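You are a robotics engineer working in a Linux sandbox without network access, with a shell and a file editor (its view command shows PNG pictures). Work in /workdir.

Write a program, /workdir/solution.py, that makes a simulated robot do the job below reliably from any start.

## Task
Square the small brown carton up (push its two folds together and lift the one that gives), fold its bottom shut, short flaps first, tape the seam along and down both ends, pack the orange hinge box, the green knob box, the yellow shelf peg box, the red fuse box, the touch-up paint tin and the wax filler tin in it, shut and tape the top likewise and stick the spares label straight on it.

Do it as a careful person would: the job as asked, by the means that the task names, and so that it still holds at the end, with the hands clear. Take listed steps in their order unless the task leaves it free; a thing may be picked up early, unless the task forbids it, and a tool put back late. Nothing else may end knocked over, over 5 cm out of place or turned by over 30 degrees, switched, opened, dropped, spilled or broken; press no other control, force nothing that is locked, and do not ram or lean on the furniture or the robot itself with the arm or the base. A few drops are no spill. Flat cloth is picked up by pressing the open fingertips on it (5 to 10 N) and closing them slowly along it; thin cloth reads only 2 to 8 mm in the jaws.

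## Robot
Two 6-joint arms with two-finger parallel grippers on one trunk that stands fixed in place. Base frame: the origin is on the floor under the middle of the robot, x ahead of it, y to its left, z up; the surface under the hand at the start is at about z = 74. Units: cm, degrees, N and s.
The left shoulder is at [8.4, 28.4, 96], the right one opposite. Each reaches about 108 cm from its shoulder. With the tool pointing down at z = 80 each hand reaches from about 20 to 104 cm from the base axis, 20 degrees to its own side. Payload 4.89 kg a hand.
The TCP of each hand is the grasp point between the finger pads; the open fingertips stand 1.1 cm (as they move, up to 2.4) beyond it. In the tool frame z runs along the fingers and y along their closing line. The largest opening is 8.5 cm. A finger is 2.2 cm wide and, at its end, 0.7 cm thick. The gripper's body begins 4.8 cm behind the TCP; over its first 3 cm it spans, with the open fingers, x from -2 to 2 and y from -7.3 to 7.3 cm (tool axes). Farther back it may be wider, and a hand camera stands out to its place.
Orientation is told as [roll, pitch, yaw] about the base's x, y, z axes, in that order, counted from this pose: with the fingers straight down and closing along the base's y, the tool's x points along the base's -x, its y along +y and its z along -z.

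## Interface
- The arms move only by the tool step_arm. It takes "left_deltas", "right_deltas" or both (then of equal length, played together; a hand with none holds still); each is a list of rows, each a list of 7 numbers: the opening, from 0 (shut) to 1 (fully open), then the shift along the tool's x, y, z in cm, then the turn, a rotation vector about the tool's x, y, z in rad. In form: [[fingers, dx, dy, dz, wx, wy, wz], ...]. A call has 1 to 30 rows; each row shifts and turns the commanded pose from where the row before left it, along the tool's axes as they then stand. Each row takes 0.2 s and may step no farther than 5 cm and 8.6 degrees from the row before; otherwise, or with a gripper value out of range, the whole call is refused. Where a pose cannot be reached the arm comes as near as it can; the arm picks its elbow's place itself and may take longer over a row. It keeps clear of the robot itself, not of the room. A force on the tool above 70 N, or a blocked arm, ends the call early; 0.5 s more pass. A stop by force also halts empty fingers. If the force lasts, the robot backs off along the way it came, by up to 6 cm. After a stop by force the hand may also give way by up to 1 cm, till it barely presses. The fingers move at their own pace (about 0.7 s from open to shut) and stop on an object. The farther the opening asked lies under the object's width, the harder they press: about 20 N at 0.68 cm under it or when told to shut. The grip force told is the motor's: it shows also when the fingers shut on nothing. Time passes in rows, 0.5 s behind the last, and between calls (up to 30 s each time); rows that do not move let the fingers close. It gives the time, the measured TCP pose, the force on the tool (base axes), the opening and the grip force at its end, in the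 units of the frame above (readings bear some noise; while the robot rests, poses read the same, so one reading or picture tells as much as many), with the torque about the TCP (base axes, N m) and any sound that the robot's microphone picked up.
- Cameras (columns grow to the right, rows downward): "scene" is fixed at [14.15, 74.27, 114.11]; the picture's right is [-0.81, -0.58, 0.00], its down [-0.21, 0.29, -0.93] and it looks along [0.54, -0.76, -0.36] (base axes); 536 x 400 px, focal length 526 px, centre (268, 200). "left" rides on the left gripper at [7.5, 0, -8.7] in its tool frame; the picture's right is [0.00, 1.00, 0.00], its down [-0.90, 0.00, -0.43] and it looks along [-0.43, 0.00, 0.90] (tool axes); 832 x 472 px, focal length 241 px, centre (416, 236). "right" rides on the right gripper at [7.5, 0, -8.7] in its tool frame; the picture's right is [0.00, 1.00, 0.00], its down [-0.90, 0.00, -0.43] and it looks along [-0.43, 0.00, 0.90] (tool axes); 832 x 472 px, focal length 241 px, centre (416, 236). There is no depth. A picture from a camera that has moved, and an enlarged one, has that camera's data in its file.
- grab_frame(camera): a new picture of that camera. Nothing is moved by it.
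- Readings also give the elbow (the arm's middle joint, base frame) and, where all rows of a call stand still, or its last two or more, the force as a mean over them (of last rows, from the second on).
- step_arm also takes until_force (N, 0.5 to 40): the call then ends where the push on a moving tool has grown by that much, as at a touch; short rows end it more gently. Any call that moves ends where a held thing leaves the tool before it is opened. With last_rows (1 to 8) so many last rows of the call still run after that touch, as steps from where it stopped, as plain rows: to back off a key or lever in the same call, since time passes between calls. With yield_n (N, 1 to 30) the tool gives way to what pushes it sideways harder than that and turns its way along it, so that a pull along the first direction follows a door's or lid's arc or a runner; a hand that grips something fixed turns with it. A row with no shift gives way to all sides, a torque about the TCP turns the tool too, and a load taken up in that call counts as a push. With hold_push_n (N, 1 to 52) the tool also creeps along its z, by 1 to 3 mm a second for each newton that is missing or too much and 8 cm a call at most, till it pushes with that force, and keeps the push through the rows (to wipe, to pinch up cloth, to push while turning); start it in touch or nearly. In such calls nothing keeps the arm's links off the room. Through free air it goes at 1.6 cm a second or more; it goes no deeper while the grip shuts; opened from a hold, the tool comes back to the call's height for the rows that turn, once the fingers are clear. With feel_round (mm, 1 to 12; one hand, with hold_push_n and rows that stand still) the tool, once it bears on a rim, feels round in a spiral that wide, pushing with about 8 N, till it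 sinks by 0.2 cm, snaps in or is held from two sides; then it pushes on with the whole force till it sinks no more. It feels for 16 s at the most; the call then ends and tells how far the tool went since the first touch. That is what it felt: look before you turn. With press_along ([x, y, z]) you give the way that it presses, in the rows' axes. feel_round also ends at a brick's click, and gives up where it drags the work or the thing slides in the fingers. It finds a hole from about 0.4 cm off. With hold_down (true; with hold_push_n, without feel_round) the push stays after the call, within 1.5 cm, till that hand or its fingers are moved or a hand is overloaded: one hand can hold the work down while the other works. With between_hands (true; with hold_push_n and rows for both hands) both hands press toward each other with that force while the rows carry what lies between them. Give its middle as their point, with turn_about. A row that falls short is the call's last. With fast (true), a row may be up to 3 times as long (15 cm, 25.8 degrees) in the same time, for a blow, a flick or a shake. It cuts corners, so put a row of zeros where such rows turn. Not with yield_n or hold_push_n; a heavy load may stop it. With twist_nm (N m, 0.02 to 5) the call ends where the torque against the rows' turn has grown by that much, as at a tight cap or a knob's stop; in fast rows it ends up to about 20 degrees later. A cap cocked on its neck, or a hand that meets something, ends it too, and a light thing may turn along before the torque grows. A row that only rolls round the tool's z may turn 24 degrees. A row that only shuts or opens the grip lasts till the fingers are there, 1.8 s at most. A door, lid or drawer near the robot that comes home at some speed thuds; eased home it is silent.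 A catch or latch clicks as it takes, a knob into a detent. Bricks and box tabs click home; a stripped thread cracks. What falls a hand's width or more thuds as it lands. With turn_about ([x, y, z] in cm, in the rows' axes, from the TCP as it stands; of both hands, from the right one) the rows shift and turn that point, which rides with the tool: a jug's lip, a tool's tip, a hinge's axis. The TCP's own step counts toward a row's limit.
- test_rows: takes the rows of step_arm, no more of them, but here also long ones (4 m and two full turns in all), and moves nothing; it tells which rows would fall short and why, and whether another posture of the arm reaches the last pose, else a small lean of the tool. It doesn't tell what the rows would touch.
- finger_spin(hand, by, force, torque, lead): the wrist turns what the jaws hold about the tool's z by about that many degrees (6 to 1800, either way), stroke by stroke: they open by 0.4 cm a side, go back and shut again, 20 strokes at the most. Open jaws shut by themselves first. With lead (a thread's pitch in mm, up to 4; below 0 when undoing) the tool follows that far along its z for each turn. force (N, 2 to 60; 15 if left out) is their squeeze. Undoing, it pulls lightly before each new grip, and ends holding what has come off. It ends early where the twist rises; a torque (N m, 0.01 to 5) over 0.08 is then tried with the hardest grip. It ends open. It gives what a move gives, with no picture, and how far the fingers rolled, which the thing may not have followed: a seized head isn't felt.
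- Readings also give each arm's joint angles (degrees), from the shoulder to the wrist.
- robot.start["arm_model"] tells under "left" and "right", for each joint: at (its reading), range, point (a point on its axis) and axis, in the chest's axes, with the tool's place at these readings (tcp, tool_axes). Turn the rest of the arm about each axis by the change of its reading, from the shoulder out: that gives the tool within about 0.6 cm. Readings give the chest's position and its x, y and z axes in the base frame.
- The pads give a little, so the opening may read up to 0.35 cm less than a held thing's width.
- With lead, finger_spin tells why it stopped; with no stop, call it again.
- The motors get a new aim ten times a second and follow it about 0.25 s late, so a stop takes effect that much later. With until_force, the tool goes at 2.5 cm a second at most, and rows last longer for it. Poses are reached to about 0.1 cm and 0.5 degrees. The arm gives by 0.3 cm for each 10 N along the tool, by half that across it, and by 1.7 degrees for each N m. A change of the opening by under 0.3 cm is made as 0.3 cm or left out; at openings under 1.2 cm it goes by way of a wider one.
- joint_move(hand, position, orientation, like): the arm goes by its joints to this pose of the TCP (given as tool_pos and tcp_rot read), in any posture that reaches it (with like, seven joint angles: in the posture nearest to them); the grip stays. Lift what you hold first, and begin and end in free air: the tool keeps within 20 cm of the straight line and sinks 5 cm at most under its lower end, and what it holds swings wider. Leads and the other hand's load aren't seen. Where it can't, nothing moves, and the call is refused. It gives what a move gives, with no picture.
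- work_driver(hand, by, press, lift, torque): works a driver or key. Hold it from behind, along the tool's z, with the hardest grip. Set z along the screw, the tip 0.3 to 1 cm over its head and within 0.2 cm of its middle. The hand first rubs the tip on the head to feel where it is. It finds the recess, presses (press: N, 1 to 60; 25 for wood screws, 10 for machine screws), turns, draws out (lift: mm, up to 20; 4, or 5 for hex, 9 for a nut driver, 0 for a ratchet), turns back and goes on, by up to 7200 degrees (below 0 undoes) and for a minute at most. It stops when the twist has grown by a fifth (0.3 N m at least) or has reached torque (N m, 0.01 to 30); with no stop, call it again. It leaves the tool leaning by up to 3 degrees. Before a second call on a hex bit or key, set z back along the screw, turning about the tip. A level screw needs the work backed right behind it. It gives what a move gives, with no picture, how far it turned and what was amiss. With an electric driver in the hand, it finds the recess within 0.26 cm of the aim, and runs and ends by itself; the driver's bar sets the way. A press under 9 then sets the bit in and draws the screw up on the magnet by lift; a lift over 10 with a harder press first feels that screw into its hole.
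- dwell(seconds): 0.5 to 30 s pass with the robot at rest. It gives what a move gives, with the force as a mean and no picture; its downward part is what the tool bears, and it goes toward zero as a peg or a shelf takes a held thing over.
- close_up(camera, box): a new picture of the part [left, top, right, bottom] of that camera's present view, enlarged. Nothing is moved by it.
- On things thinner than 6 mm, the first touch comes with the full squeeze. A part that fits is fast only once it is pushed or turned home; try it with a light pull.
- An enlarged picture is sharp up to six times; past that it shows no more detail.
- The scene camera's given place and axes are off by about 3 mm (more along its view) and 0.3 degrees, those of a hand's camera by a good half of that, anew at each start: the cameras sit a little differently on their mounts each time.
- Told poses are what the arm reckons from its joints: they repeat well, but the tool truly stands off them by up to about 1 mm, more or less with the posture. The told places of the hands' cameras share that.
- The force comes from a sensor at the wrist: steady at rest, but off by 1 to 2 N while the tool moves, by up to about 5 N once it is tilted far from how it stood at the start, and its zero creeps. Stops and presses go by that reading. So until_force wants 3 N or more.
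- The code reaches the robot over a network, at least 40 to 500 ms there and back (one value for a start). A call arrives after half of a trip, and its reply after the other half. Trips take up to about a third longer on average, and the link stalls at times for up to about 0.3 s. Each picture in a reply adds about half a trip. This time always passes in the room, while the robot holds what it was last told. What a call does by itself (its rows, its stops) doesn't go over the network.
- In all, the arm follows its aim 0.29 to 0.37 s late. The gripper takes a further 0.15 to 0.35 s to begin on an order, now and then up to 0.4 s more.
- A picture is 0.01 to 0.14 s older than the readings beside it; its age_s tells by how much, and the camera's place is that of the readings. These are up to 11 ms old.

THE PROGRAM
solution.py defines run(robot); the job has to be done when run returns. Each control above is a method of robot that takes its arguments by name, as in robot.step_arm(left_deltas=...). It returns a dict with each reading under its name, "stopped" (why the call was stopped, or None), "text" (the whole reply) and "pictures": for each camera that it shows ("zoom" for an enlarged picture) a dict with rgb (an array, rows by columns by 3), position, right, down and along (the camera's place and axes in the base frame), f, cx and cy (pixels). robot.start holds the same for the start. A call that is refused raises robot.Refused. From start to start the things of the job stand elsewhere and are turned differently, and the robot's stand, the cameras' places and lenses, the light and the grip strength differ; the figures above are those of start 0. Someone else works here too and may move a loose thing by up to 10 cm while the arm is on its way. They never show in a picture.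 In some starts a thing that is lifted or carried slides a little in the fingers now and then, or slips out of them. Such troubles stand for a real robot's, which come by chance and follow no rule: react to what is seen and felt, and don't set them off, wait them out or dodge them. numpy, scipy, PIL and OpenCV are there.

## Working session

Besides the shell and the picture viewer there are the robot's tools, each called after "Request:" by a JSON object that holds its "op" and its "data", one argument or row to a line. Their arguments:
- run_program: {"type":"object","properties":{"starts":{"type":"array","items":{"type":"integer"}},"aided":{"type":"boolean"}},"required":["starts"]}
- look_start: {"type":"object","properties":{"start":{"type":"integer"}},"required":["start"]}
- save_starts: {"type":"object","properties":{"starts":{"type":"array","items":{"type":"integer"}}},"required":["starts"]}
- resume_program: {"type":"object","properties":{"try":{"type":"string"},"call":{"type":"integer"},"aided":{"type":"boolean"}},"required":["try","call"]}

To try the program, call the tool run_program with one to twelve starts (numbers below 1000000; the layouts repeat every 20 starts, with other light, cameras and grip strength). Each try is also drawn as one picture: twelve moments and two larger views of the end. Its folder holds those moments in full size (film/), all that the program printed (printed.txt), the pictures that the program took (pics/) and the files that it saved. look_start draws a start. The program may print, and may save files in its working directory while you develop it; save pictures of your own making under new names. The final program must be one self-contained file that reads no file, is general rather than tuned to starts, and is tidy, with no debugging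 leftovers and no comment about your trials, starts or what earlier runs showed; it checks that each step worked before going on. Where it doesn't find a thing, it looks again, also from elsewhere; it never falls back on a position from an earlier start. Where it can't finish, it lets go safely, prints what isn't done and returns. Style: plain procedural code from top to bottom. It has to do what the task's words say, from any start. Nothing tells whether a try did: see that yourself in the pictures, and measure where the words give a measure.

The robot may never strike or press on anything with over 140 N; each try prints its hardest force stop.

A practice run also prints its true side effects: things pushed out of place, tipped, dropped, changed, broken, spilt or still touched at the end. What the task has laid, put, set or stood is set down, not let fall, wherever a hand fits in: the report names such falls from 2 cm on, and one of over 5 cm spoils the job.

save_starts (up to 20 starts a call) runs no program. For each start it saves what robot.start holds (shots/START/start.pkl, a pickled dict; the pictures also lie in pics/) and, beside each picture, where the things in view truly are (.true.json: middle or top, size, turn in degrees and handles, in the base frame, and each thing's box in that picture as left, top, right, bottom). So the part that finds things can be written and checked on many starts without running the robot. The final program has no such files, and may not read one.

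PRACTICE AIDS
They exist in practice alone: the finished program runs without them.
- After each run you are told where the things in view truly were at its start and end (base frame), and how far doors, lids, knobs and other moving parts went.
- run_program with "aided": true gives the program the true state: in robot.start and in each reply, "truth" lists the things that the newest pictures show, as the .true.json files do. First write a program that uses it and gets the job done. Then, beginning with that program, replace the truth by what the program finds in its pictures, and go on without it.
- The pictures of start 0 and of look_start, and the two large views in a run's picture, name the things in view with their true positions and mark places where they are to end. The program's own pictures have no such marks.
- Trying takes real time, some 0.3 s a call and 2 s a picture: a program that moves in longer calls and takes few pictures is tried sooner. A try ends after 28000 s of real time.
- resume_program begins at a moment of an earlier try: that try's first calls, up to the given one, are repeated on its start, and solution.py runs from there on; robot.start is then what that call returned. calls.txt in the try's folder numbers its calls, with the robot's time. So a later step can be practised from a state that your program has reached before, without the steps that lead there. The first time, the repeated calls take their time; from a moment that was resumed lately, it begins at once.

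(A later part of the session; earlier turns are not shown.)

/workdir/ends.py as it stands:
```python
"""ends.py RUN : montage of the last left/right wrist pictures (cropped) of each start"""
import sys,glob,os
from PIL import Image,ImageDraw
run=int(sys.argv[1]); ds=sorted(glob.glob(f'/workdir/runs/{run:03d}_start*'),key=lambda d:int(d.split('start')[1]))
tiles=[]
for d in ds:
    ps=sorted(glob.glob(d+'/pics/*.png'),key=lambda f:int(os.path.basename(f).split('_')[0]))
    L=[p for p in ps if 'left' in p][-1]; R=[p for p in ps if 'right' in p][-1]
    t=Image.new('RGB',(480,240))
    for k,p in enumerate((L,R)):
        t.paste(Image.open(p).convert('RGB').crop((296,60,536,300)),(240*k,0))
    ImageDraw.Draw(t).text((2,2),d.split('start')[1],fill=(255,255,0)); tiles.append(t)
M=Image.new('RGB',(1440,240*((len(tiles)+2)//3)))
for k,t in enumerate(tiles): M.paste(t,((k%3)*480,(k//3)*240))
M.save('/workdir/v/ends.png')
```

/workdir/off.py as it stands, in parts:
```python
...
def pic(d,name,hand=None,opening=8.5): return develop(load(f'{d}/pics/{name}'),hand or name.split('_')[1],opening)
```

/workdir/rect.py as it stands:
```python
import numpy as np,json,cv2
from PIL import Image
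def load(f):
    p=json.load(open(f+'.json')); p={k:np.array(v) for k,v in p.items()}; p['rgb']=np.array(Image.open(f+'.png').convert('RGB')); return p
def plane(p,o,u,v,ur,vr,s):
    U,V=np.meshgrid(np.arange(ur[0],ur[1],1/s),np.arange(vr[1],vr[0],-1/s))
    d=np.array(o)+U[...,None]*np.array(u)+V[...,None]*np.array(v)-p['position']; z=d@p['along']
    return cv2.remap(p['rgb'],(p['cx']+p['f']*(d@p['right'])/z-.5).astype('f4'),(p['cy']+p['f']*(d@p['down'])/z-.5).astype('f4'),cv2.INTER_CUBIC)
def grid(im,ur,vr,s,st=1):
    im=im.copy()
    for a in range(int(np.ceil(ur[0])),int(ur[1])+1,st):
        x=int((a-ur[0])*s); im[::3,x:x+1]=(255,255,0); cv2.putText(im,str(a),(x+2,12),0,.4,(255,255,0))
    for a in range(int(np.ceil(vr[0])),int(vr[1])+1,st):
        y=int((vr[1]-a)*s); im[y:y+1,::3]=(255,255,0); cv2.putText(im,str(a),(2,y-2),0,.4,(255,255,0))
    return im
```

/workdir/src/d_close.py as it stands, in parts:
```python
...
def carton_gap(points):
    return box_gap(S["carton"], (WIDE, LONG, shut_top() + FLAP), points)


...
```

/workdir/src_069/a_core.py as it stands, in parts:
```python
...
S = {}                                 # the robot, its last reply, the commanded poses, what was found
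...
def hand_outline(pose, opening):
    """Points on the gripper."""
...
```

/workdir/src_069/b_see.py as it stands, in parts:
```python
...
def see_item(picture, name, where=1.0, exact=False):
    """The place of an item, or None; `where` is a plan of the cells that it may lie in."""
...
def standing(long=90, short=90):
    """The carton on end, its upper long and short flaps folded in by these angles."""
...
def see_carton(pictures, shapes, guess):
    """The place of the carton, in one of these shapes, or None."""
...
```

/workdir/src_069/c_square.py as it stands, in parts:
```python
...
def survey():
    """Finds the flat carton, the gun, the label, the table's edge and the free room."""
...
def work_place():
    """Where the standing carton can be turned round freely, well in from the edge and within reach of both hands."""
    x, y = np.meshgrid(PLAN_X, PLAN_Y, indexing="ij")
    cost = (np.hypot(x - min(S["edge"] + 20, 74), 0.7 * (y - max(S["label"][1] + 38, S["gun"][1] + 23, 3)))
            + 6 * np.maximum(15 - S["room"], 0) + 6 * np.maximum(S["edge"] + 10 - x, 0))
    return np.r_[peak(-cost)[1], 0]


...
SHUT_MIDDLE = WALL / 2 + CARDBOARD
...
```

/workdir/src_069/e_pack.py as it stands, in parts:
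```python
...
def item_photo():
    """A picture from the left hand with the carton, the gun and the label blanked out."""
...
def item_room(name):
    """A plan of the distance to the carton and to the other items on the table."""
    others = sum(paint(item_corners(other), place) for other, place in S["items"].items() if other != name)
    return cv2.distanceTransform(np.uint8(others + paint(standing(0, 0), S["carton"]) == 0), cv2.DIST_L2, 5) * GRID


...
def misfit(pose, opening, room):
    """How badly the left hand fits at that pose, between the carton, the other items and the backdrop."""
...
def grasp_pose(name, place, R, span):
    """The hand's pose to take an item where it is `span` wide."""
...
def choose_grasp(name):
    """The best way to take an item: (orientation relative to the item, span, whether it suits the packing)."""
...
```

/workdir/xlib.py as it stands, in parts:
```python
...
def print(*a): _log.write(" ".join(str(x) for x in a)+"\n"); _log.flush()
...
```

```bash
cd /workdir && cat off.py mont.py piclist.py mkstate.py ed.py mk.py; python3 piclist.py 69_104 300 335; cat runs/069_start104/printed.txt; cat runs/069_start113/printed.txt
```

```text
import glob,json,sys,pickle
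exec(''.join(open(f).read() for f in sorted(glob.glob('/workdir/src/*.py'))))
from PIL import Image
from rect import load
np.set_printoptions(precision=2,suppress=True,linewidth=220)
def state(run,k):
    d=glob.glob(f'/workdir/runs/{run:03d}_*')[0]; S.clear(); S.update(pickle.load(open(f'{d}/state{k}.pkl','rb'))); return d
def pic(d,name,hand=None,opening=8.5): return develop(load(f'{d}/pics/{name}'),hand or name.split('_')[1],opening)
import sys
from PIL import Image
def mont(files,out,cols,w=None):
    ims=[Image.open(f).convert('RGB') for f in files]
    if w: ims=[i.resize((w,int(i.height*w/i.width)),Image.LANCZOS) for i in ims]
    W=max(i.width for i in ims);H=max(i.height for i in ims)
    M=Image.new('RGB',(W*cols,H*((len(ims)+cols-1)//cols)))
    for k,i in enumerate(ims): M.paste(i,((k%cols)*W,(k//cols)*H))
    M.save(out)
if __name__=='__main__':
    mont(sys.argv[4:],sys.argv[1],int(sys.argv[2]),int(sys.argv[3]))
import json,glob,sys,os,numpy as np
r,s=sys.argv[1].split('_'); d=f'/workdir/runs/{int(r):03d}_start{s}'
pics=sorted(glob.glob(d+'/pics/*.json'),key=lambda f:int(os.path.basename(f).split('_')[0]))[3:]
calls=[l.split()[:2] for l in open(d+'/calls.txt') if l.split()[3] in('grab_frame','close_up')]
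for f,c in zip(pics,calls):
    if int(sys.argv[2])<=int(c[0])<=int(sys.argv[3]): print(f'c{c[0]}',os.path.basename(f)[:-5],*np.int32(np.round(json.load(open(f))['position'])),end=' | ')
"""mkstate.py RUN_START PIC 'python overrides' -> state for resuming a FINAL run at the call of picture PIC (prints call); then mk.py LAST {step}F{call} RUN_START @call"""
from off import *
import os
r,s=sys.argv[1].split('_'); d=f'/workdir/runs/{int(r):03d}_start{s}'
pics=sorted(glob.glob(d+'/pics/*.png'),key=lambda f:int(os.path.basename(f).split('_')[0]))[3:]
calls=[int(l.split()[0]) for l in open(d+'/calls.txt') if l.split()[3] in('grab_frame','close_up')]
call=dict(zip([int(os.path.basename(f).split('_')[0]) for f in pics],calls))[int(sys.argv[2])]
S.update(items={},packed=set(),lost={})
import off; off.overview=lambda sh:[pic(d,'003_left'),pic(d,'004_right')]
survey(); S['work']=work_place(); S['carton']=S['work'].copy(); S['middle']=SHUT_MIDDLE
for h in HANDS: S['load',h]=None; S['zero',h]=np.zeros(3)
exec(sys.argv[3]); S['n']=call
pickle.dump(S,open(f'{d}/stateF{call}.pkl','wb')); print('call',call,S['work'],S['right end'])
def sub(f,a,b,n=1):
    s=open(f).read(); assert s.count(a)>=1,(f,a); open(f,'w').write(s.replace(a,b) if n==0 else s.replace(a,b,n))
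def cut(f,a,b,new):
    s=open(f).read(); i=s.index(a); j=len(s) if b is None else s.index(b,i); open(f,'w').write(s[:i]+new+s[j:])
A,B,C,Dd,Ee,Ff,Zz=('/workdir/src/'+x for x in('a_core.py','b_see.py','c_square.py','d_close.py','e_pack.py','f_label.py','z_run.py'))
"""mk.py final | mk.py LAST [FIRST RUN[_N],RUN.. [@CALL]] [v] [x] -> solution.py   (x: append tmp_exp.py)"""
import numpy as np,sys,glob,pickle,base64,zlib,os
src=''.join(open(f).read() for f in sorted(glob.glob('/workdir/src/*.py')))
a=[x for x in sys.argv[1:] if x not in('v','x') and x[0]!='@']; at=[int(x[1:]) for x in sys.argv if x[0]=='@']
if a[0]!='final':
    st=''; first=0
    if len(a)>1:
        first=int(a[1][0]); tag=a[1][1:] or first; ss=[]
        for r in a[2].split(','):
          r=r.split('_')
          for d in glob.glob(f'/workdir/runs/{int(r[0]):03d}_start'+(r[1] if r[1:] else '*')):
            if not os.path.exists(f'{d}/state{tag}.pkl'): continue
            s=pickle.load(open(f'{d}/state{tag}.pkl','rb'))
            if at: s={k:v for k,v in s.items() if k not in('left','right') and k[0]!='opening'}; s['n']=at[0]
            s['packed']=set(s.get('packed',())); s['lost']=s['lost'] if isinstance(s['lost'],dict) else {k:np.zeros(3) for k in s['lost']}
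            if 'gun' in s: s['gun']=s['gun'][:3]; s['gun home']=s.get('gun home',s['gun'])[:3]
            s.setdefault('gun in place','tape gun' not in s['lost'])
            for k in('room','backdrop'):
                if k in s: s[k]=(s[k]*4).round()/4
            ss.append(s); print('resume',d[9:],'call',s['n'])
        st=base64.b64encode(zlib.compress(pickle.dumps(ss))).decode()
    src+=open('/workdir/dev.py').read()+open('/workdir/hooks.py').read()+f"\nFIRST={first}; LAST={a[0]}; VERB={'v' in sys.argv}; STATE='{st}'\n"
    if 'x' in sys.argv: src+=open('/workdir/tmp_exp.py').read()
open('/workdir/solution.py','w').write(src); compile(src,'s','exec')
c300 346_left 70 27 117 | c301 347_right 70 -21 117 | c303 349_right 70 -28 125 | c305 351_left 61 32 129 | c307 353_left 47 42 125 | c309 355_left 70 12 123 | c311 357_left 69 50 122 | c313 360_left 57 -4 130 | c315 362_left 61 32 130 | c317 364_left 47 42 125 | c319 366_left 69 12 124 | c321 368_left 69 50 122 | c323 370_left 57 -4 130 | c329 376_left 70 27 117 | c330 377_right 70 -21 117 | c332 380_right 70 -28 125 | c334 382_left 61 32 129 | Trouble at the step 'pack it': the wax filler tin slipped out of the fingers.
Trouble at the step 'pack it': the wax filler tin could not be picked up.
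Trouble at the step 'pack it': the wax filler tin could not be picked up.
Trouble at the step 'pack it': the wax filler tin could not be picked up.
Trouble at the step 'pack it': the wax filler tin could not be picked up.
Trouble at the step 'pack it': the wax filler tin could not be picked up.
Trouble at the step 'pack it': the wax filler tin could not be picked up.
Trouble at the step 'pack it': the wax filler tin could not be picked up.
Trouble at the step 'pack it': the wax filler tin could not be picked up.
Trouble at the step 'pack it': the wax filler tin could not be picked up.
Not done: pack it; fold the top shut; tape the top; stick the label on.
Trouble at the step 'pack it': the red fuse box slipped out of the fingers.
Trouble at the step 'pack it': the red fuse box could not be picked up.
Trouble at the step 'pack it': the red fuse box could not be picked up.
Trouble at the step 'pack it': the red fuse box could not be picked up.
Trouble at the step 'pack it': the red fuse box could not be picked up.
Trouble at the step 'pack it': the red fuse box could not be picked up.
Trouble at the step 'pack it': the red fuse box could not be picked up.
Trouble at the step 'pack it': a hand did not get to its place (stopped in row 3 (left hand): the force on the tool passed its limit at 72 N (the readings are from after the stop); the commanded pose is now the measured one).
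Trouble at the step 'pack it': the touch-up paint tin slipped out of the fingers.
Trouble at the step 'tape the top': the long flaps would not lie flat.
Trouble at the step 'tape the top': the long flaps would not lie flat.
Trouble at the step 'tape the top': the long flaps would not lie flat.
Trouble at the step 'tape the top': the long flaps would not lie flat.
Trouble at the step 'tape the top': the long flaps would not lie flat.
Trouble at the step 'tape the top': the long flaps would not lie flat.
Trouble at the step 'tape the top': the long flaps would not lie flat.
Trouble at the step 'tape the top': the long flaps would not lie flat.
Not done: tape the top; stick the label on.
```

```bash
cd /workdir && d=runs/069_start104/pics; python3 mont.py v/m.png 2 832 $d/320_left.png $d/323_left.png $d/325_left.png $d/327_left.png; python3 piclist.py 69_113 340 420; d=runs/069_start113/pics;  python3 mont.py v/m2.png 2 832 $d/401_left.png $d/403_left.png $d/407_left.png $d/412_left.png
```

```text
c340 385_right 74 -28 125 | c350 396_left 74 28 117 | c351 397_right 74 -20 117 | c353 399_right 74 -28 125 | c355 401_left 61 32 130 | c357 403_left 47 42 126 | c361 407_left 92 24 90 | c366 412_left 79 18 97 | c369 416_left 61 32 130 | c371 418_left 47 42 126 | c374 421_left 83 15 97 | c378 425_left 79 19 97 | c383 430_left 91 25 89 | c388 435_left 79 18 97 | c393 441_left 91 25 90 | c398 446_left 79 18 97 | c403 451_left 91 25 90 | c408 456_left 79 18 97 | c416 465_left 74 28 117 | c417 466_right 74 -20 117 | c419 468_right 74 -28 125 | 
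```

View /workdir/v/m.png

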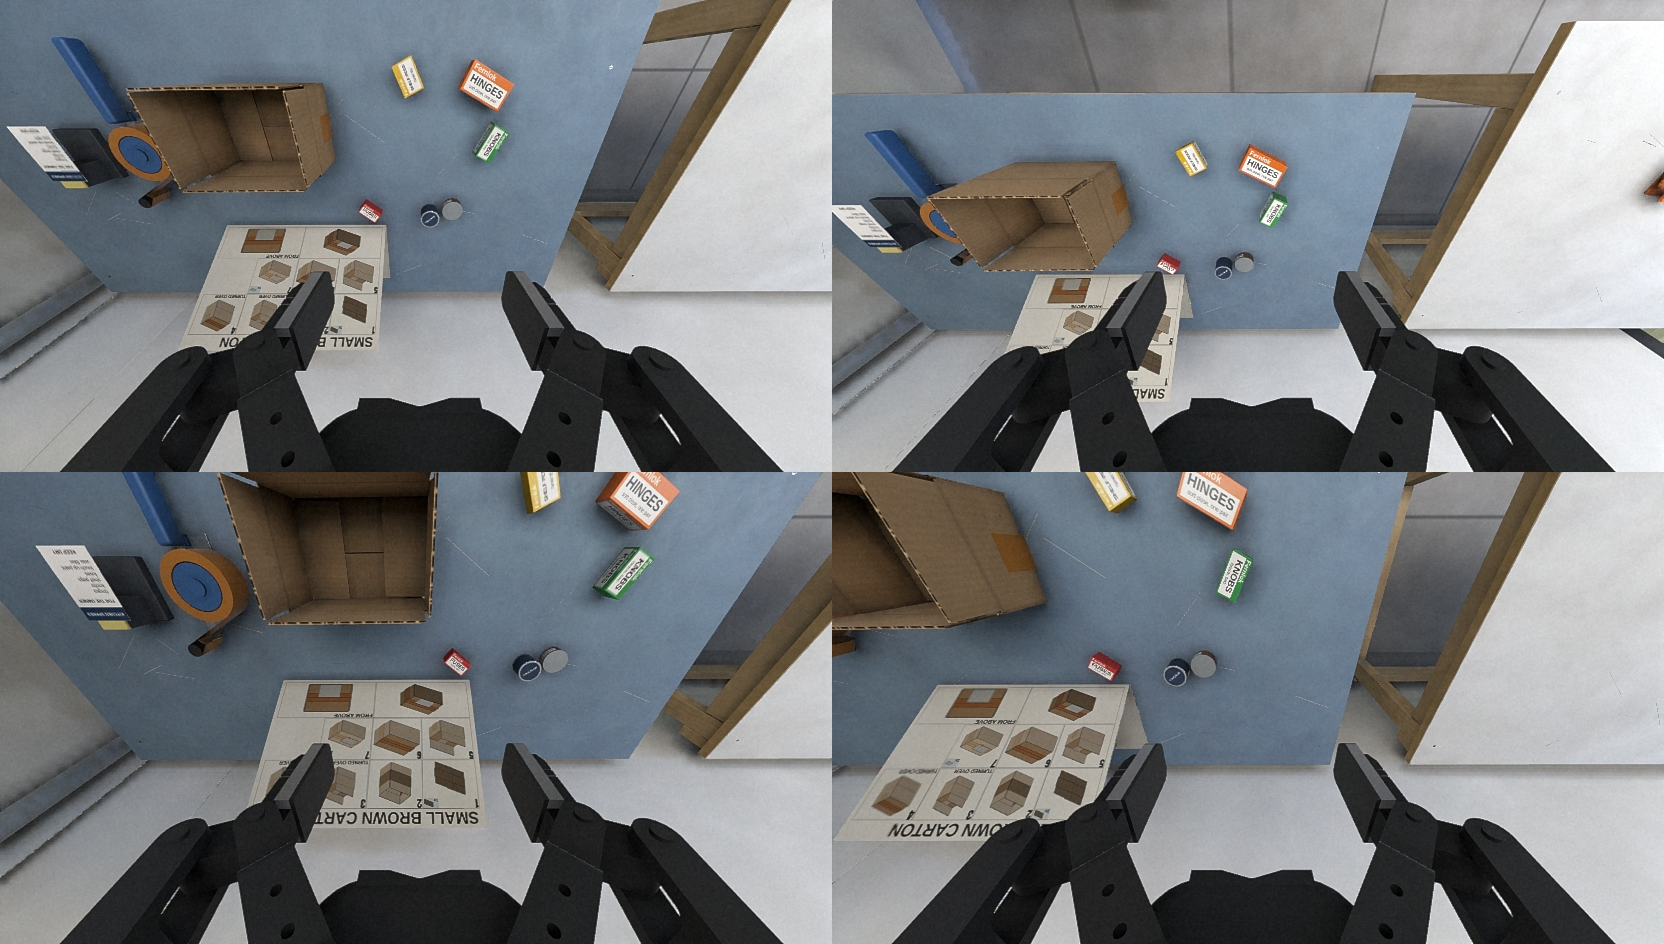

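View /workdir/v/m2.png

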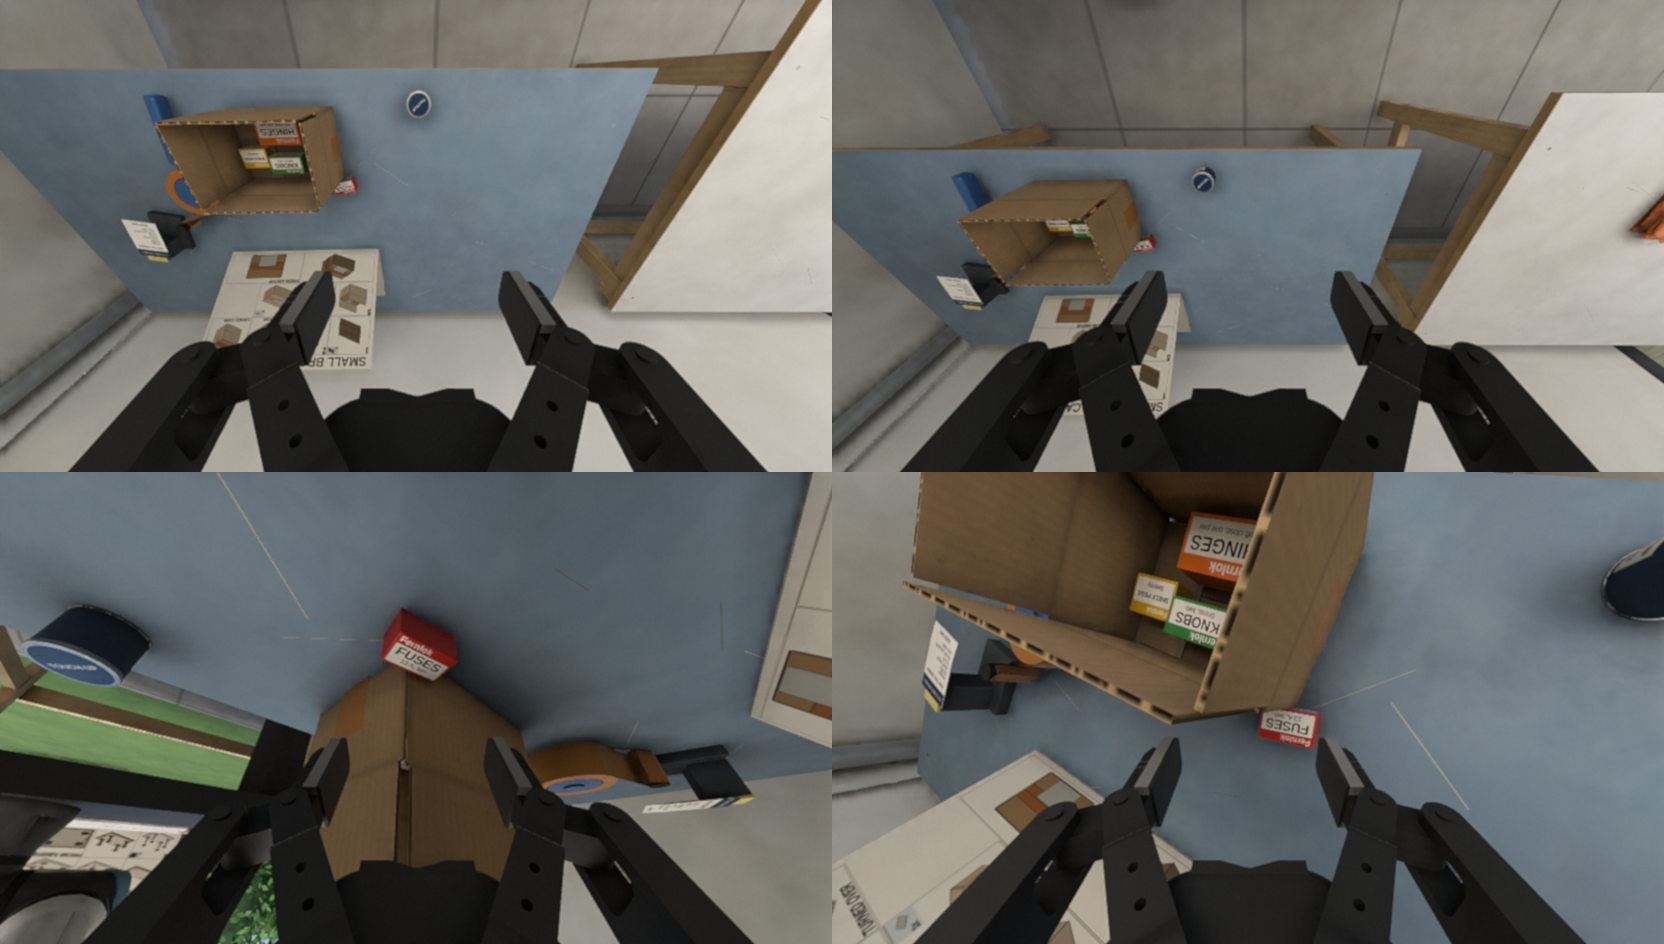

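```bash
cd /workdir && cat > t1.py <<'E'
from off import *
import off
def prep(d):
    S.clear(); S.update(items={},packed=set(),lost={})
    off.overview=lambda sh:[pic(d,'003_left'),pic(d,'004_right')]
    survey(); S['work']=work_place(); S['carton']=S['work'].copy(); S['middle']=SHUT_MIDDLE
def ip(d,n,opening=8.5):
    off.photo=lambda hand,points=None: pic(d,n,opening=opening)
    return item_photo()
if __name__=='__main__':
    d='runs/069_start104'; prep(d)
    for n,(u,v) in (('320_left',(452,209)),('323_left',(412,262)),('325_left',(555,187)),('327_left',(371,192))):
        p=ip(d,n); print(n,[round(float(p[k][v-2:v+3,u-2:u+3].mean()),2) for k in('hue','saturation','light','off table')])
    d='runs/069_start113'; prep(d)
    S['carton']=see_carton([pic(d,'396_left'),pic(d,'397_right')],[standing(0,0)],S['carton']); print(S['carton'])
    for n,o in (('401_left',8.5),('403_left',8.5),('407_left',5.2),('412_left',5.2),('416_left',8.5),('418_left',8.5),('421_left',5.2),('425_left',5.2),('430_left',5.2),('435_left',5.2)):
        p=ip(d,n,o); pl=see_item(p,'red fuse box'); print(n,pl,see_item(p,'red fuse box',exact=True) is not None)
        if pl is not None:
            S['items']={'red fuse box':pl}; R,span,suits=choose_grasp('red fuse box'); pose=grasp_pose('red fuse box',pl,R,span)
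            print('    ',R[:,2],R[:,0],span,suits,round(misfit(pose,span+2.2,item_room('red fuse box')),1),round(carton_gap(hand_outline(pose,span+2.2)),1))
E
python3 t1.py; ls runs/069_start113; grep -n "72 N\|stopped" runs/069_start113/calls.txt | head -20
```

```text
320_left [125.64, 0.04, 0.17, 0.15]
323_left [156.5, 0.04, 0.22, 0.15]
325_left [163.85, 0.03, 0.14, 0.16]
327_left [-88.49, 0.04, 0.08, 0.16]
[74.31  4.04  1.59]
401_left [ 83.5   16.25 140.  ] False
     [-0.33 -0.39 -0.86] [ 0.55  0.66 -0.52] 5.0 False 0 1.7
403_left [ 83.69  16.27 136.46] True
     [-0.35 -0.37 -0.86] [ 0.59  0.62 -0.52] 5.0 False 0 1.8
407_left [ 83.22  15.17 107.15] True
     [-0.24 -0.46 -0.86] [-0.91 -0.21  0.36] 5.0 False 10.4 0.5
412_left [ 83.06  15.39 112.8 ] True
     [-0.19 -0.48 -0.86] [-0.88 -0.29  0.36] 5.0 False 16.9 0.2
416_left [ 83.5   16.25 140.  ] False
     [-0.33 -0.39 -0.86] [ 0.55  0.66 -0.52] 5.0 False 0 1.7
418_left [ 83.62  16.24 135.54] True
     [-0.36 -0.37 -0.86] [-0.6  -0.61  0.52] 5.0 False 18.4 0.1
421_left [ 83.    15.16 104.07] True
     [-0.26 -0.44 -0.86] [-0.92 -0.16  0.36] 5.0 False 4.5 0.8
425_left [ 82.9   14.83 128.69] True
     [-0.4  -0.32 -0.86] [-0.67 -0.54  0.52] 5.0 False 35.9 -0.8
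430_left [ 83.18  15.11 107.47] True
     [-0.24 -0.46 -0.86] [-0.91 -0.21  0.36] 5.0 False 12.1 0.4
435_left [ 82.83  15.   126.3 ] True
     [-0.42 -0.3  -0.86] [-0.69 -0.51  0.52] 5.0 False 40.0 -0.6
calls.txt
film
film.png
pics
printed.txt
solution.py
```

```bash
cd /workdir && sed -n '356,368p' runs/069_start113/calls.txt | cut -c1-200; python3 piclist.py 69_113 740 900; sed -n '780,812p' runs/069_start113/calls.txt | cut -c1-220
```

```text
356 647.8 s step_arm
357 647.9 s grab_frame
358 650.7 s step_arm
359 653.2 s step_arm
360 654.8 s step_arm
361 654.9 s grab_frame
362 657.0 s step_arm
363 659.7 s step_arm
364 662.5 s step_arm
365 663.8 s step_arm
366 664.0 s grab_frame
367 665.7 s step_arm
368 668.1 s step_arm
c740 799_left 79 17 97 | c748 807_left 74 28 117 | c749 808_right 74 -20 117 | c751 810_right 74 -28 125 | c753 812_left 61 32 130 | c755 814_left 47 42 126 | c757 816_left 69 12 123 | c759 818_left 70 50 122 | c762 821_left 80 18 97 | c765 824_left 62 32 130 | c767 826_left 48 42 126 | c769 828_left 69 12 124 | c771 830_left 69 50 122 | c774 833_left 80 17 97 | c784 844_left 80 18 97 | c787 847_left 61 32 130 | c789 849_left 47 42 126 | c791 851_left 69 12 124 | c793 853_left 69 50 122 | c796 856_left 80 18 97 | c807 867_left 75 28 117 | c808 868_right 75 -20 117 | c810 870_right 76 -26 125 | c812 872_left 62 32 130 | c814 874_left 47 42 126 | c816 876_left 70 12 124 | c818 878_left 69 50 122 | c821 881_left 83 19 95 | c835 896_left 75 28 95 | c842 903_right 77 -26 125 | c853 914_left 58 32 96 | c859 920_right 74 -25 125 | c868 930_left 74 30 117 | c869 931_right 74 -17 117 | c871 933_right 74 -25 125 | c873 935_left 61 32 130 | c876 938_left 58 33 96 | c882 944_right 74 -26 125 | c891 953_left 74 30 117 | c892 954_right 74 -17 117 | 780 1330.3 s step_arm
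781 1332.5 s step_arm
782 1333.4 s step_arm
783 1334.8 s step_arm
784 1334.9 s grab_frame
785 1336.7 s step_arm
786 1339.2 s step_arm
787 1339.3 s grab_frame
788 1341.3 s step_arm
789 1341.5 s grab_frame
790 1345.6 s step_arm
791 1345.7 s grab_frame
792 1349.5 s step_arm
793 1349.6 s grab_frame
794 1353.5 s step_arm
795 1354.8 s step_arm
796 1354.9 s grab_frame
797 1356.7 s step_arm
798 1359.0 s step_arm
799 1360.5 s step_arm
800 1363.0 s step_arm
801 1363.9 s step_arm
802 1365.5 s step_arm
803 1367.8 s step_arm
804 1368.8 s step_arm
805 1371.9 s step_arm
806 1375.1 s step_arm
807 1375.2 s grab_frame
808 1375.4 s grab_frame
809 1377.0 s step_arm
810 1377.1 s grab_frame
811 1380.4 s step_arm
812 1380.5 s grab_frame
```

```bash
cd /workdir && d=runs/069_start113/pics;  python3 mont.py v/m2.png 2 700 $d/833_left.png $d/844_left.png $d/856_left.png $d/867_left.png $d/881_left.png $d/896_left.png
```

```text
(no output)
```

View /workdir/v/m2.png

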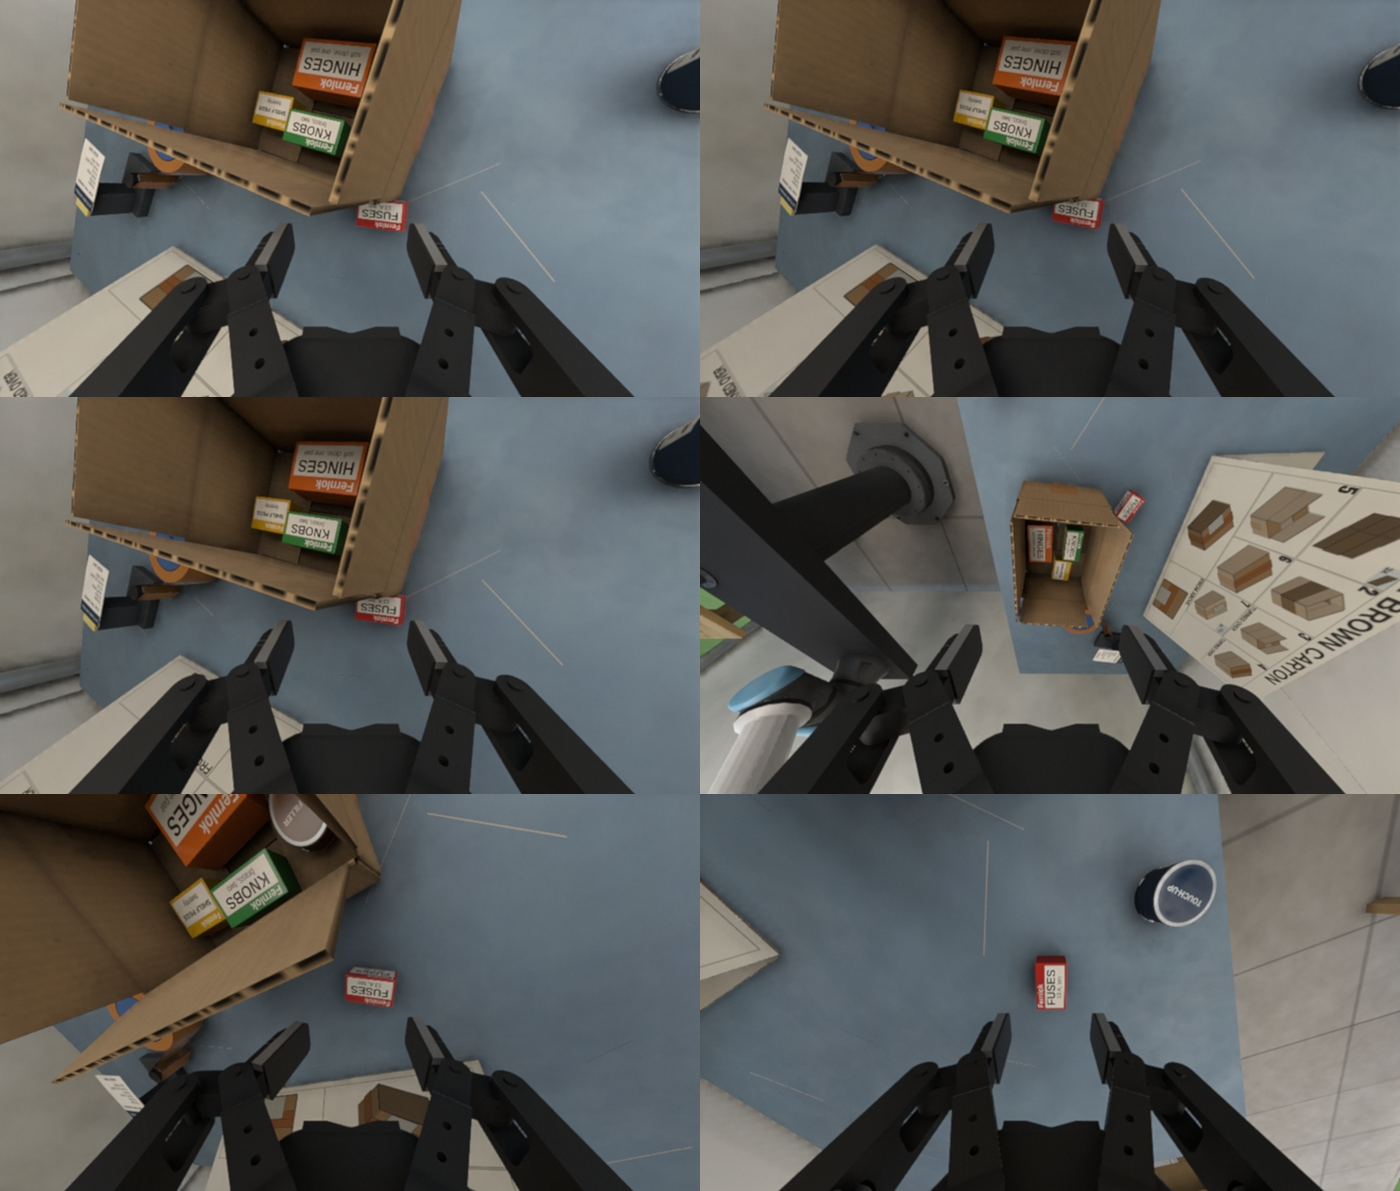

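```bash
cd /workdir && cat runs/06[049]_*/printed.txt | cut -c1-110 | sort | uniq -c | sort -rn; cat tmp_exp.py; cat dev.py hooks.py; python3 ends.py 69
```

```text
     33 The carton is packed, taped and labelled.
     10 Trouble at the step 'pack it': a hand did not get to its place (out of reach).
      9 Trouble at the step 'pack it': the wax filler tin could not be picked up.
      8 Trouble at the step 'tape the top': the long flaps would not lie flat.
      8 Trouble at the step 'pack it': the red fuse box could not be picked up.
      5 Trouble at the step 'tape the top': the tape gun slipped out of the fingers.
      5 Trouble at the step 'pack it': the red fuse box slipped out of the fingers.
      4 Trouble at the step 'tape the bottom': the tape gun slipped out of the fingers.
      4 Trouble at the step 'pack it': the touch-up paint tin slipped out of the fingers.
      3 Trouble at the step 'pack it': the wax filler tin slipped out of the fingers.
      2 Trouble at the step 'tape the bottom': a hand did not get to its place (out of reach).
      2 Trouble at the step 'pack it': the orange hinge box slipped out of the fingers.
      2 Not done: pack it; fold the top shut; tape the top; stick the label on.
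      1 Trouble at the step 'tape the top': a hand did not get to its place (out of reach).
      1 Trouble at the step 'tape the bottom': the roller did not meet the carton.
      1 Trouble at the step 'tape the bottom': a hand did not get to its place (stopped in row 6 (right hand): the arm
      1 Trouble at the step 'tape the bottom': a hand did not get to its place (stopped in row 4 (right hand): the arm
      1 Trouble at the step 'tape the bottom': a hand did not get to its place (stopped in row 3 (right hand): the arm
      1 Trouble at the step 'pack it': the yellow shelf peg box could not be picked up.
      1 Trouble at the step 'pack it': the green knob box slipped out of the fingers.
      1 Trouble at the step 'pack it': a hand did not get to its place (stopped in row 3 (left hand): the force on the
      1 Not done: tape the top; stick the label on.

_drag=drag_item
def drag_item(name):
    D['k']=D.get('k',0)+1
    if D['k']>2: raise Failed("stop")
    g=go
    def go_(**k):
        r=g(**k); L('     go to',fm(k['left'][0]),'z',fm(k['left'][1][:,2],2),'x',fm(k['left'][1][:,0],2),'->',fm(measured('left')[0]),'F',fm(force('left')),str(r)[:40]); 
        if 'until_force' in k: photo('left'); L('      ',D['truth'][name]['centre'],D['truth'][name]['tilt'])
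        return r
    globals()['go']=go_
    try: _drag(name)
    finally: globals()['go']=g
STEPS[6]=('pack it',pack,1)
def let_go(): pass

# ======== DEV ========
import pickle,base64,time,traceback,zlib
from PIL import Image
np.set_printoptions(precision=2,suppress=True,linewidth=200)
_log=open('log.txt','w'); D={'n':0,'truth':{},'t0':time.time(),'q':{}}
def L(*a): _log.write(' '.join(str(x) for x in a)+'\n'); _log.flush()
def fm(v,n=1): return 'None' if v is None else ','.join(f'{x:.{n}f}' for x in v)
LIMS=np.array([[-170,170],[-95,112],[-999,999],[2,164],[-66,273],[-170,170],[-175,175]])
class Spy:
    def __init__(s,r): s.r=r; s.start=r.start; s.Refused=r.Refused; s.note(r.start)
    def note(s,r):
        for t in r.get('truth') or []:
            n=t['name'].replace('small brown carton','c'); o=D['truth'].get(n)
            if o and (n in ITEMS or n in('blue tape gun','label dispenser','carton leaflet')) and abs(t['centre'][2]-o['centre'][2])<.3 and np.linalg.norm(np.subtract(t['centre'],o['centre']))>1 and t['centre'][2]<(90 if 'leaf' in n else 78) and ('carton' not in S or np.linalg.norm(np.subtract(t['centre'][:2],S['carton'][:2]))>12): L('   #%d MOVED'%D['n'],n,o['centre'],t['centre'])
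        for t in r.get('truth') or []: D['truth'][t['name'].replace('small brown carton','c')]=t
        D['fresh']=[t['name'].replace('small brown carton','c') for t in r.get('truth') or []] or D.get('fresh',[])
        for h in HANDS:
            q=r.get(h+'_joint angles')
            if q:
                m=np.minimum(q-LIMS[:,0],LIMS[:,1]-q); m[5]=min(m[5],abs(q[5])); j=m.argmin()
                if m[j]<D['q'].get(h,(99,))[0]: D['q'][h]=(round(float(m[j])),f'j{j}',D['n'])
    def __getattr__(s,k):
        def f(**kw):
            r=getattr(s.r,k)(**kw); D['n']+=1; s.note(r)
            if r.get('stopped') and (VERB or not('until_force' in kw and 'changed' in r['stopped'] or 'left the tool' in r['stopped'])): L('   #%d stop:'%D['n'],r['stopped'][:60])
            if 'left the tool' in (r.get('stopped') or '') and any(S['load',h] and h+' hand' in r['stopped'] for h in HANDS): L('   #%d SLIP'%D['n'],*[fm(r[h+'_tool_pos'])+' w %.2f F %.0f'%(r[h+'_width'],r[h+'_gripper_force']) for h in HANDS if S['load',h]])
            if 'left_width' in r: D['w']={h:r[h+'_width'] for h in HANDS}
            t=r.get('text','')
            for line in t.split('\n'):
                if line.lower().startswith('sound') or 'thud' in line: L('   #%d'%D['n'],line[:90])
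            if k=='step_arm' and not r.get('stopped'):
                for h in HANDS:
                    if h+'_deltas' in kw:
                        e=np.linalg.norm(np.array(r[h+'_tool_pos'])-S[h][0]); F=np.linalg.norm(r[h+'_force'])
                        if e>.6+F*.035 or F>30: L('   #%d %s off %.2f F %s'%(D['n'],h,e,fm(r[h+'_force'])))
            return r
        return f
def flaps(): return ' '.join(f"{''.join(w[0] for w in n.split()[1:])}={t['now']:.0f}" for n,t in D['truth'].items() if 'now' in t and n in D['fresh'])
def true_carton():
    t=D['truth'].get('c')
    return '' if t is None else f"true c {fm(t['centre'])} y{t['yaw']} t{t['tilt']} "+flaps()
def trace(name,show):
    f=globals()[name]
    def g(*a,**k):
        r=f(*a,**k)
        try: L('  #%d'%D['n'],name,show(r,*a,**k))
        except Exception as e: L('trace',name,repr(e))
        return r
    globals()[name]=g
def snap(n,at=None,half=16):
    rb=S['robot']; p=D.get('scene') or rb.grab_frame(camera='scene')['pictures']['scene']; D['scene']=p
    if at is None: at=world(S['carton'],(0,0,10))
    u=project(p,at); w=half*p['f']/np.linalg.norm(at-p['position'])
    r=rb.close_up(camera='scene',box=[int(x) for x in(max(0,u[0]-w*1.34),max(0,u[1]-w),min(536,u[0]+w*1.34),min(400,u[1]+w))])
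    if n: Image.fromarray(r['pictures']['zoom']['rgb']).save(f"s{D['n']:04d}{n}.png")
_run=run
def save(k): pickle.dump({**{k:v for k,v in S.items() if k not in('robot','reply')},'n':D['n']},open(f'state{k}.pkl','wb'))
def mark(t):
    L(f"== {t} (call {D['n']}, clock {S['reply']['clock']:.0f}, real {time.time()-D['t0']:.0f})",D['q'] if any(v[0]<10 for v in D['q'].values()) else ''); D['q']={}
def run(robot):
    b=begin
    def begin_(r):
        b(r)
        if STATE:
            st=min(pickle.loads(zlib.decompress(base64.b64decode(STATE))),key=lambda s:sum(np.linalg.norm(s.get(h,S[h])[0]-S[h][0]) for h in HANDS)); D['n']=st.pop('n'); S.update(st)
    globals()['begin']=begin_
    hooks()
    def wrapped(i,name,step):
        def f():
            if i not in D: save(i)
            D[i]=1; mark(f'{i} {name}')
            try: step()
            except Exception as e:
                L('FAILED #%d'%D['n'],repr(e) if isinstance(e,Failed) else traceback.format_exc()[-900:]); save('F%d'%D['n']); raise
            if i==LAST: save(i+1)
        return f
    STEPS[:]=[(n,wrapped(i,n,s),t) for i,(n,s,t) in enumerate(STEPS) if FIRST<=i<=LAST]
    _run(Spy(robot)); mark('end')
def hooks():
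    def titem(n):
        t=D['truth'].get(n); return '' if not t else f"true {fm(t['centre'])} y{t['yaw']:.0f} t{t['tilt']:.0f}"
    def inside():
        c=D['truth'].get('c'); out=[]
        for n in ITEMS:
            t=D['truth'].get(n)
            if t and n in D['fresh']:
                l=(np.array(t['centre'])-world(S['carton'],(0,0,0)))@rot(Z,S['carton'][2])
                if abs(l[0])<9 and abs(l[1])<12: out.append(f"{n[:3]} {fm(l)} y{t['yaw']:.0f} t{t['tilt']:.0f}")
        return ' | '.join(out)
    D['inside']=inside
    def err(r,n):
        t=D['truth'].get(n)
        return 'None' if r is None else fm(r) if not t else 't%.0f err '%t['tilt']+fm(r-vec(*t['centre'][:2],r[2]-wrap(r[2]-t['yaw'],180)*(not ITEMS[n][1])),2)
    trace('see_item',lambda r,p,n,*a,**k:n[:3]+' '+err(r,n))
    trace('take_item',lambda r,n:f"{n[:3]} span {S['load','left']['span']} w {width('left'):.2f} o {S['opening','left']:.2f} F {grip_force('left'):.0f} suits {r}")
    trace('drag_item',lambda r,n:n[:3]+' to '+fm(measured('left')[0])+' F '+fm(force('left')))
    trace('lower',lambda r,*p:'%.2f F %s'%(r,fm(force('left'))))
    trace('put_in',lambda r:(str(photo('left') and inside()) if len(S['packed'])==5 or VERB else ''))
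    trace('see_flat',lambda r,*a:fm(r,2))
    trace('see_gun',lambda r,*a:fm(r[0],1)+f" {r[1]}"+' true '+' '.join(str(D['truth'].get('blue tape gun',{}).get(k)) for k in('handles','yaw','tilt')))
    trace('see_label',lambda r,*a,**k:fm(r,2)+' true '+str({k:D['truth'].get('spares label',{}).get(k) for k in('centre','yaw')}))
    trace('see_carton',lambda r,*a:fm(r,2)+(' CMOVED' if r is not None and np.linalg.norm(r[:2]-a[2][:2])>1.5 else '')+' '+true_carton())
    trace('roomier_place',lambda r:fm(r-S['flat'])+' edge %.1f'%S['edge'])
    trace('work_place',lambda r:fm(r)+' room %.1f'%on_plan(S["room"],r[None])[0])
    if VERB: trace('squeeze',lambda r,a:'%.1f'%r)
    trace('carry',lambda r,*a,**k:str(r))
    if VERB:
        g=globals()['play']
        def play_(left=None,right=None,**k):
            r=g(left,right,**k); F={h:force(h) for h in HANDS}
            if max(np.linalg.norm(f) for f in F.values())>3 and S.get('loud',1): L('    #%d'%D['n'],*[f"{h[0]} {fm(measured(h)[0]) if p is not None else ''} F {fm(F[h])}" for h,p in zip(HANDS,(left,right)) if p is not None or np.linalg.norm(F[h])>6])
            return r
        globals()['play']=play_
    trace('tape_stroke',lambda r:'roller '+fm(S['roller']-GUN_ROLLER+GUN_GRIP,2)+str(snap('tape') if VERB else ''))
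    trace('fold_long_flaps',lambda r:str(r)+str(snap('long') if VERB else '')+flaps())
    trace('hold_shut',lambda r:fm(force('left'))+' z %.2f'%(S['left'][0][2]-hold_pose(0)[0][2]))
    trace('take_gun',lambda r,**k:'w %.2f F %.0f'%(width('right'),grip_force('right')))
    trace('sight_gun',lambda r:f"{r} lean {S['gun lean']:.1f} "+str({k:D['truth'].get('blue tape gun',{}).get(k) for k in('tilt',)}))
    def tl():
        t=D['truth'].get('spares label'); return t and f"true label {fm((np.array(t['centre'])-world(S['carton'],(0,0,0)))@rot(Z,S['carton'][2]),2)} y{t['yaw']-S['carton'][2]:.1f} t{t['tilt']} z{t['foot_top_z']}"
    f0=fit
    def fit_(parts,place,*a,**k):
        r=f0(parts,place,*a,**k)
        if len(a) and a[0]==(2.0,1.2,0.6,0.4): L('  #%d hang'%D['n'],fm(r[0],2),'share %.2f'%r[1],tl())
        return r
    globals()['fit']=fit_
    trace('pinch_label',lambda r:f"{r} w {width('right')}")
    trace('stick_label',lambda r:tl())
    if VERB: trace('press_label',lambda r,a:fm(force('left'))+str(snap('lab',world(S['carton'],(-3,0,11)),9) if D.setdefault('pl',[]).append(1) or len(D['pl']) in(1,2,3) else '')+tl())
    for n in('drag_gun','tip_gun_over','hang_gun','lay_gun_down','tidy_gun'): trace(n,lambda r,*a:'w %.1f F %.0f'%(width('right'),grip_force('right')))
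    trace('tape_shows',lambda r,*a:r)
```

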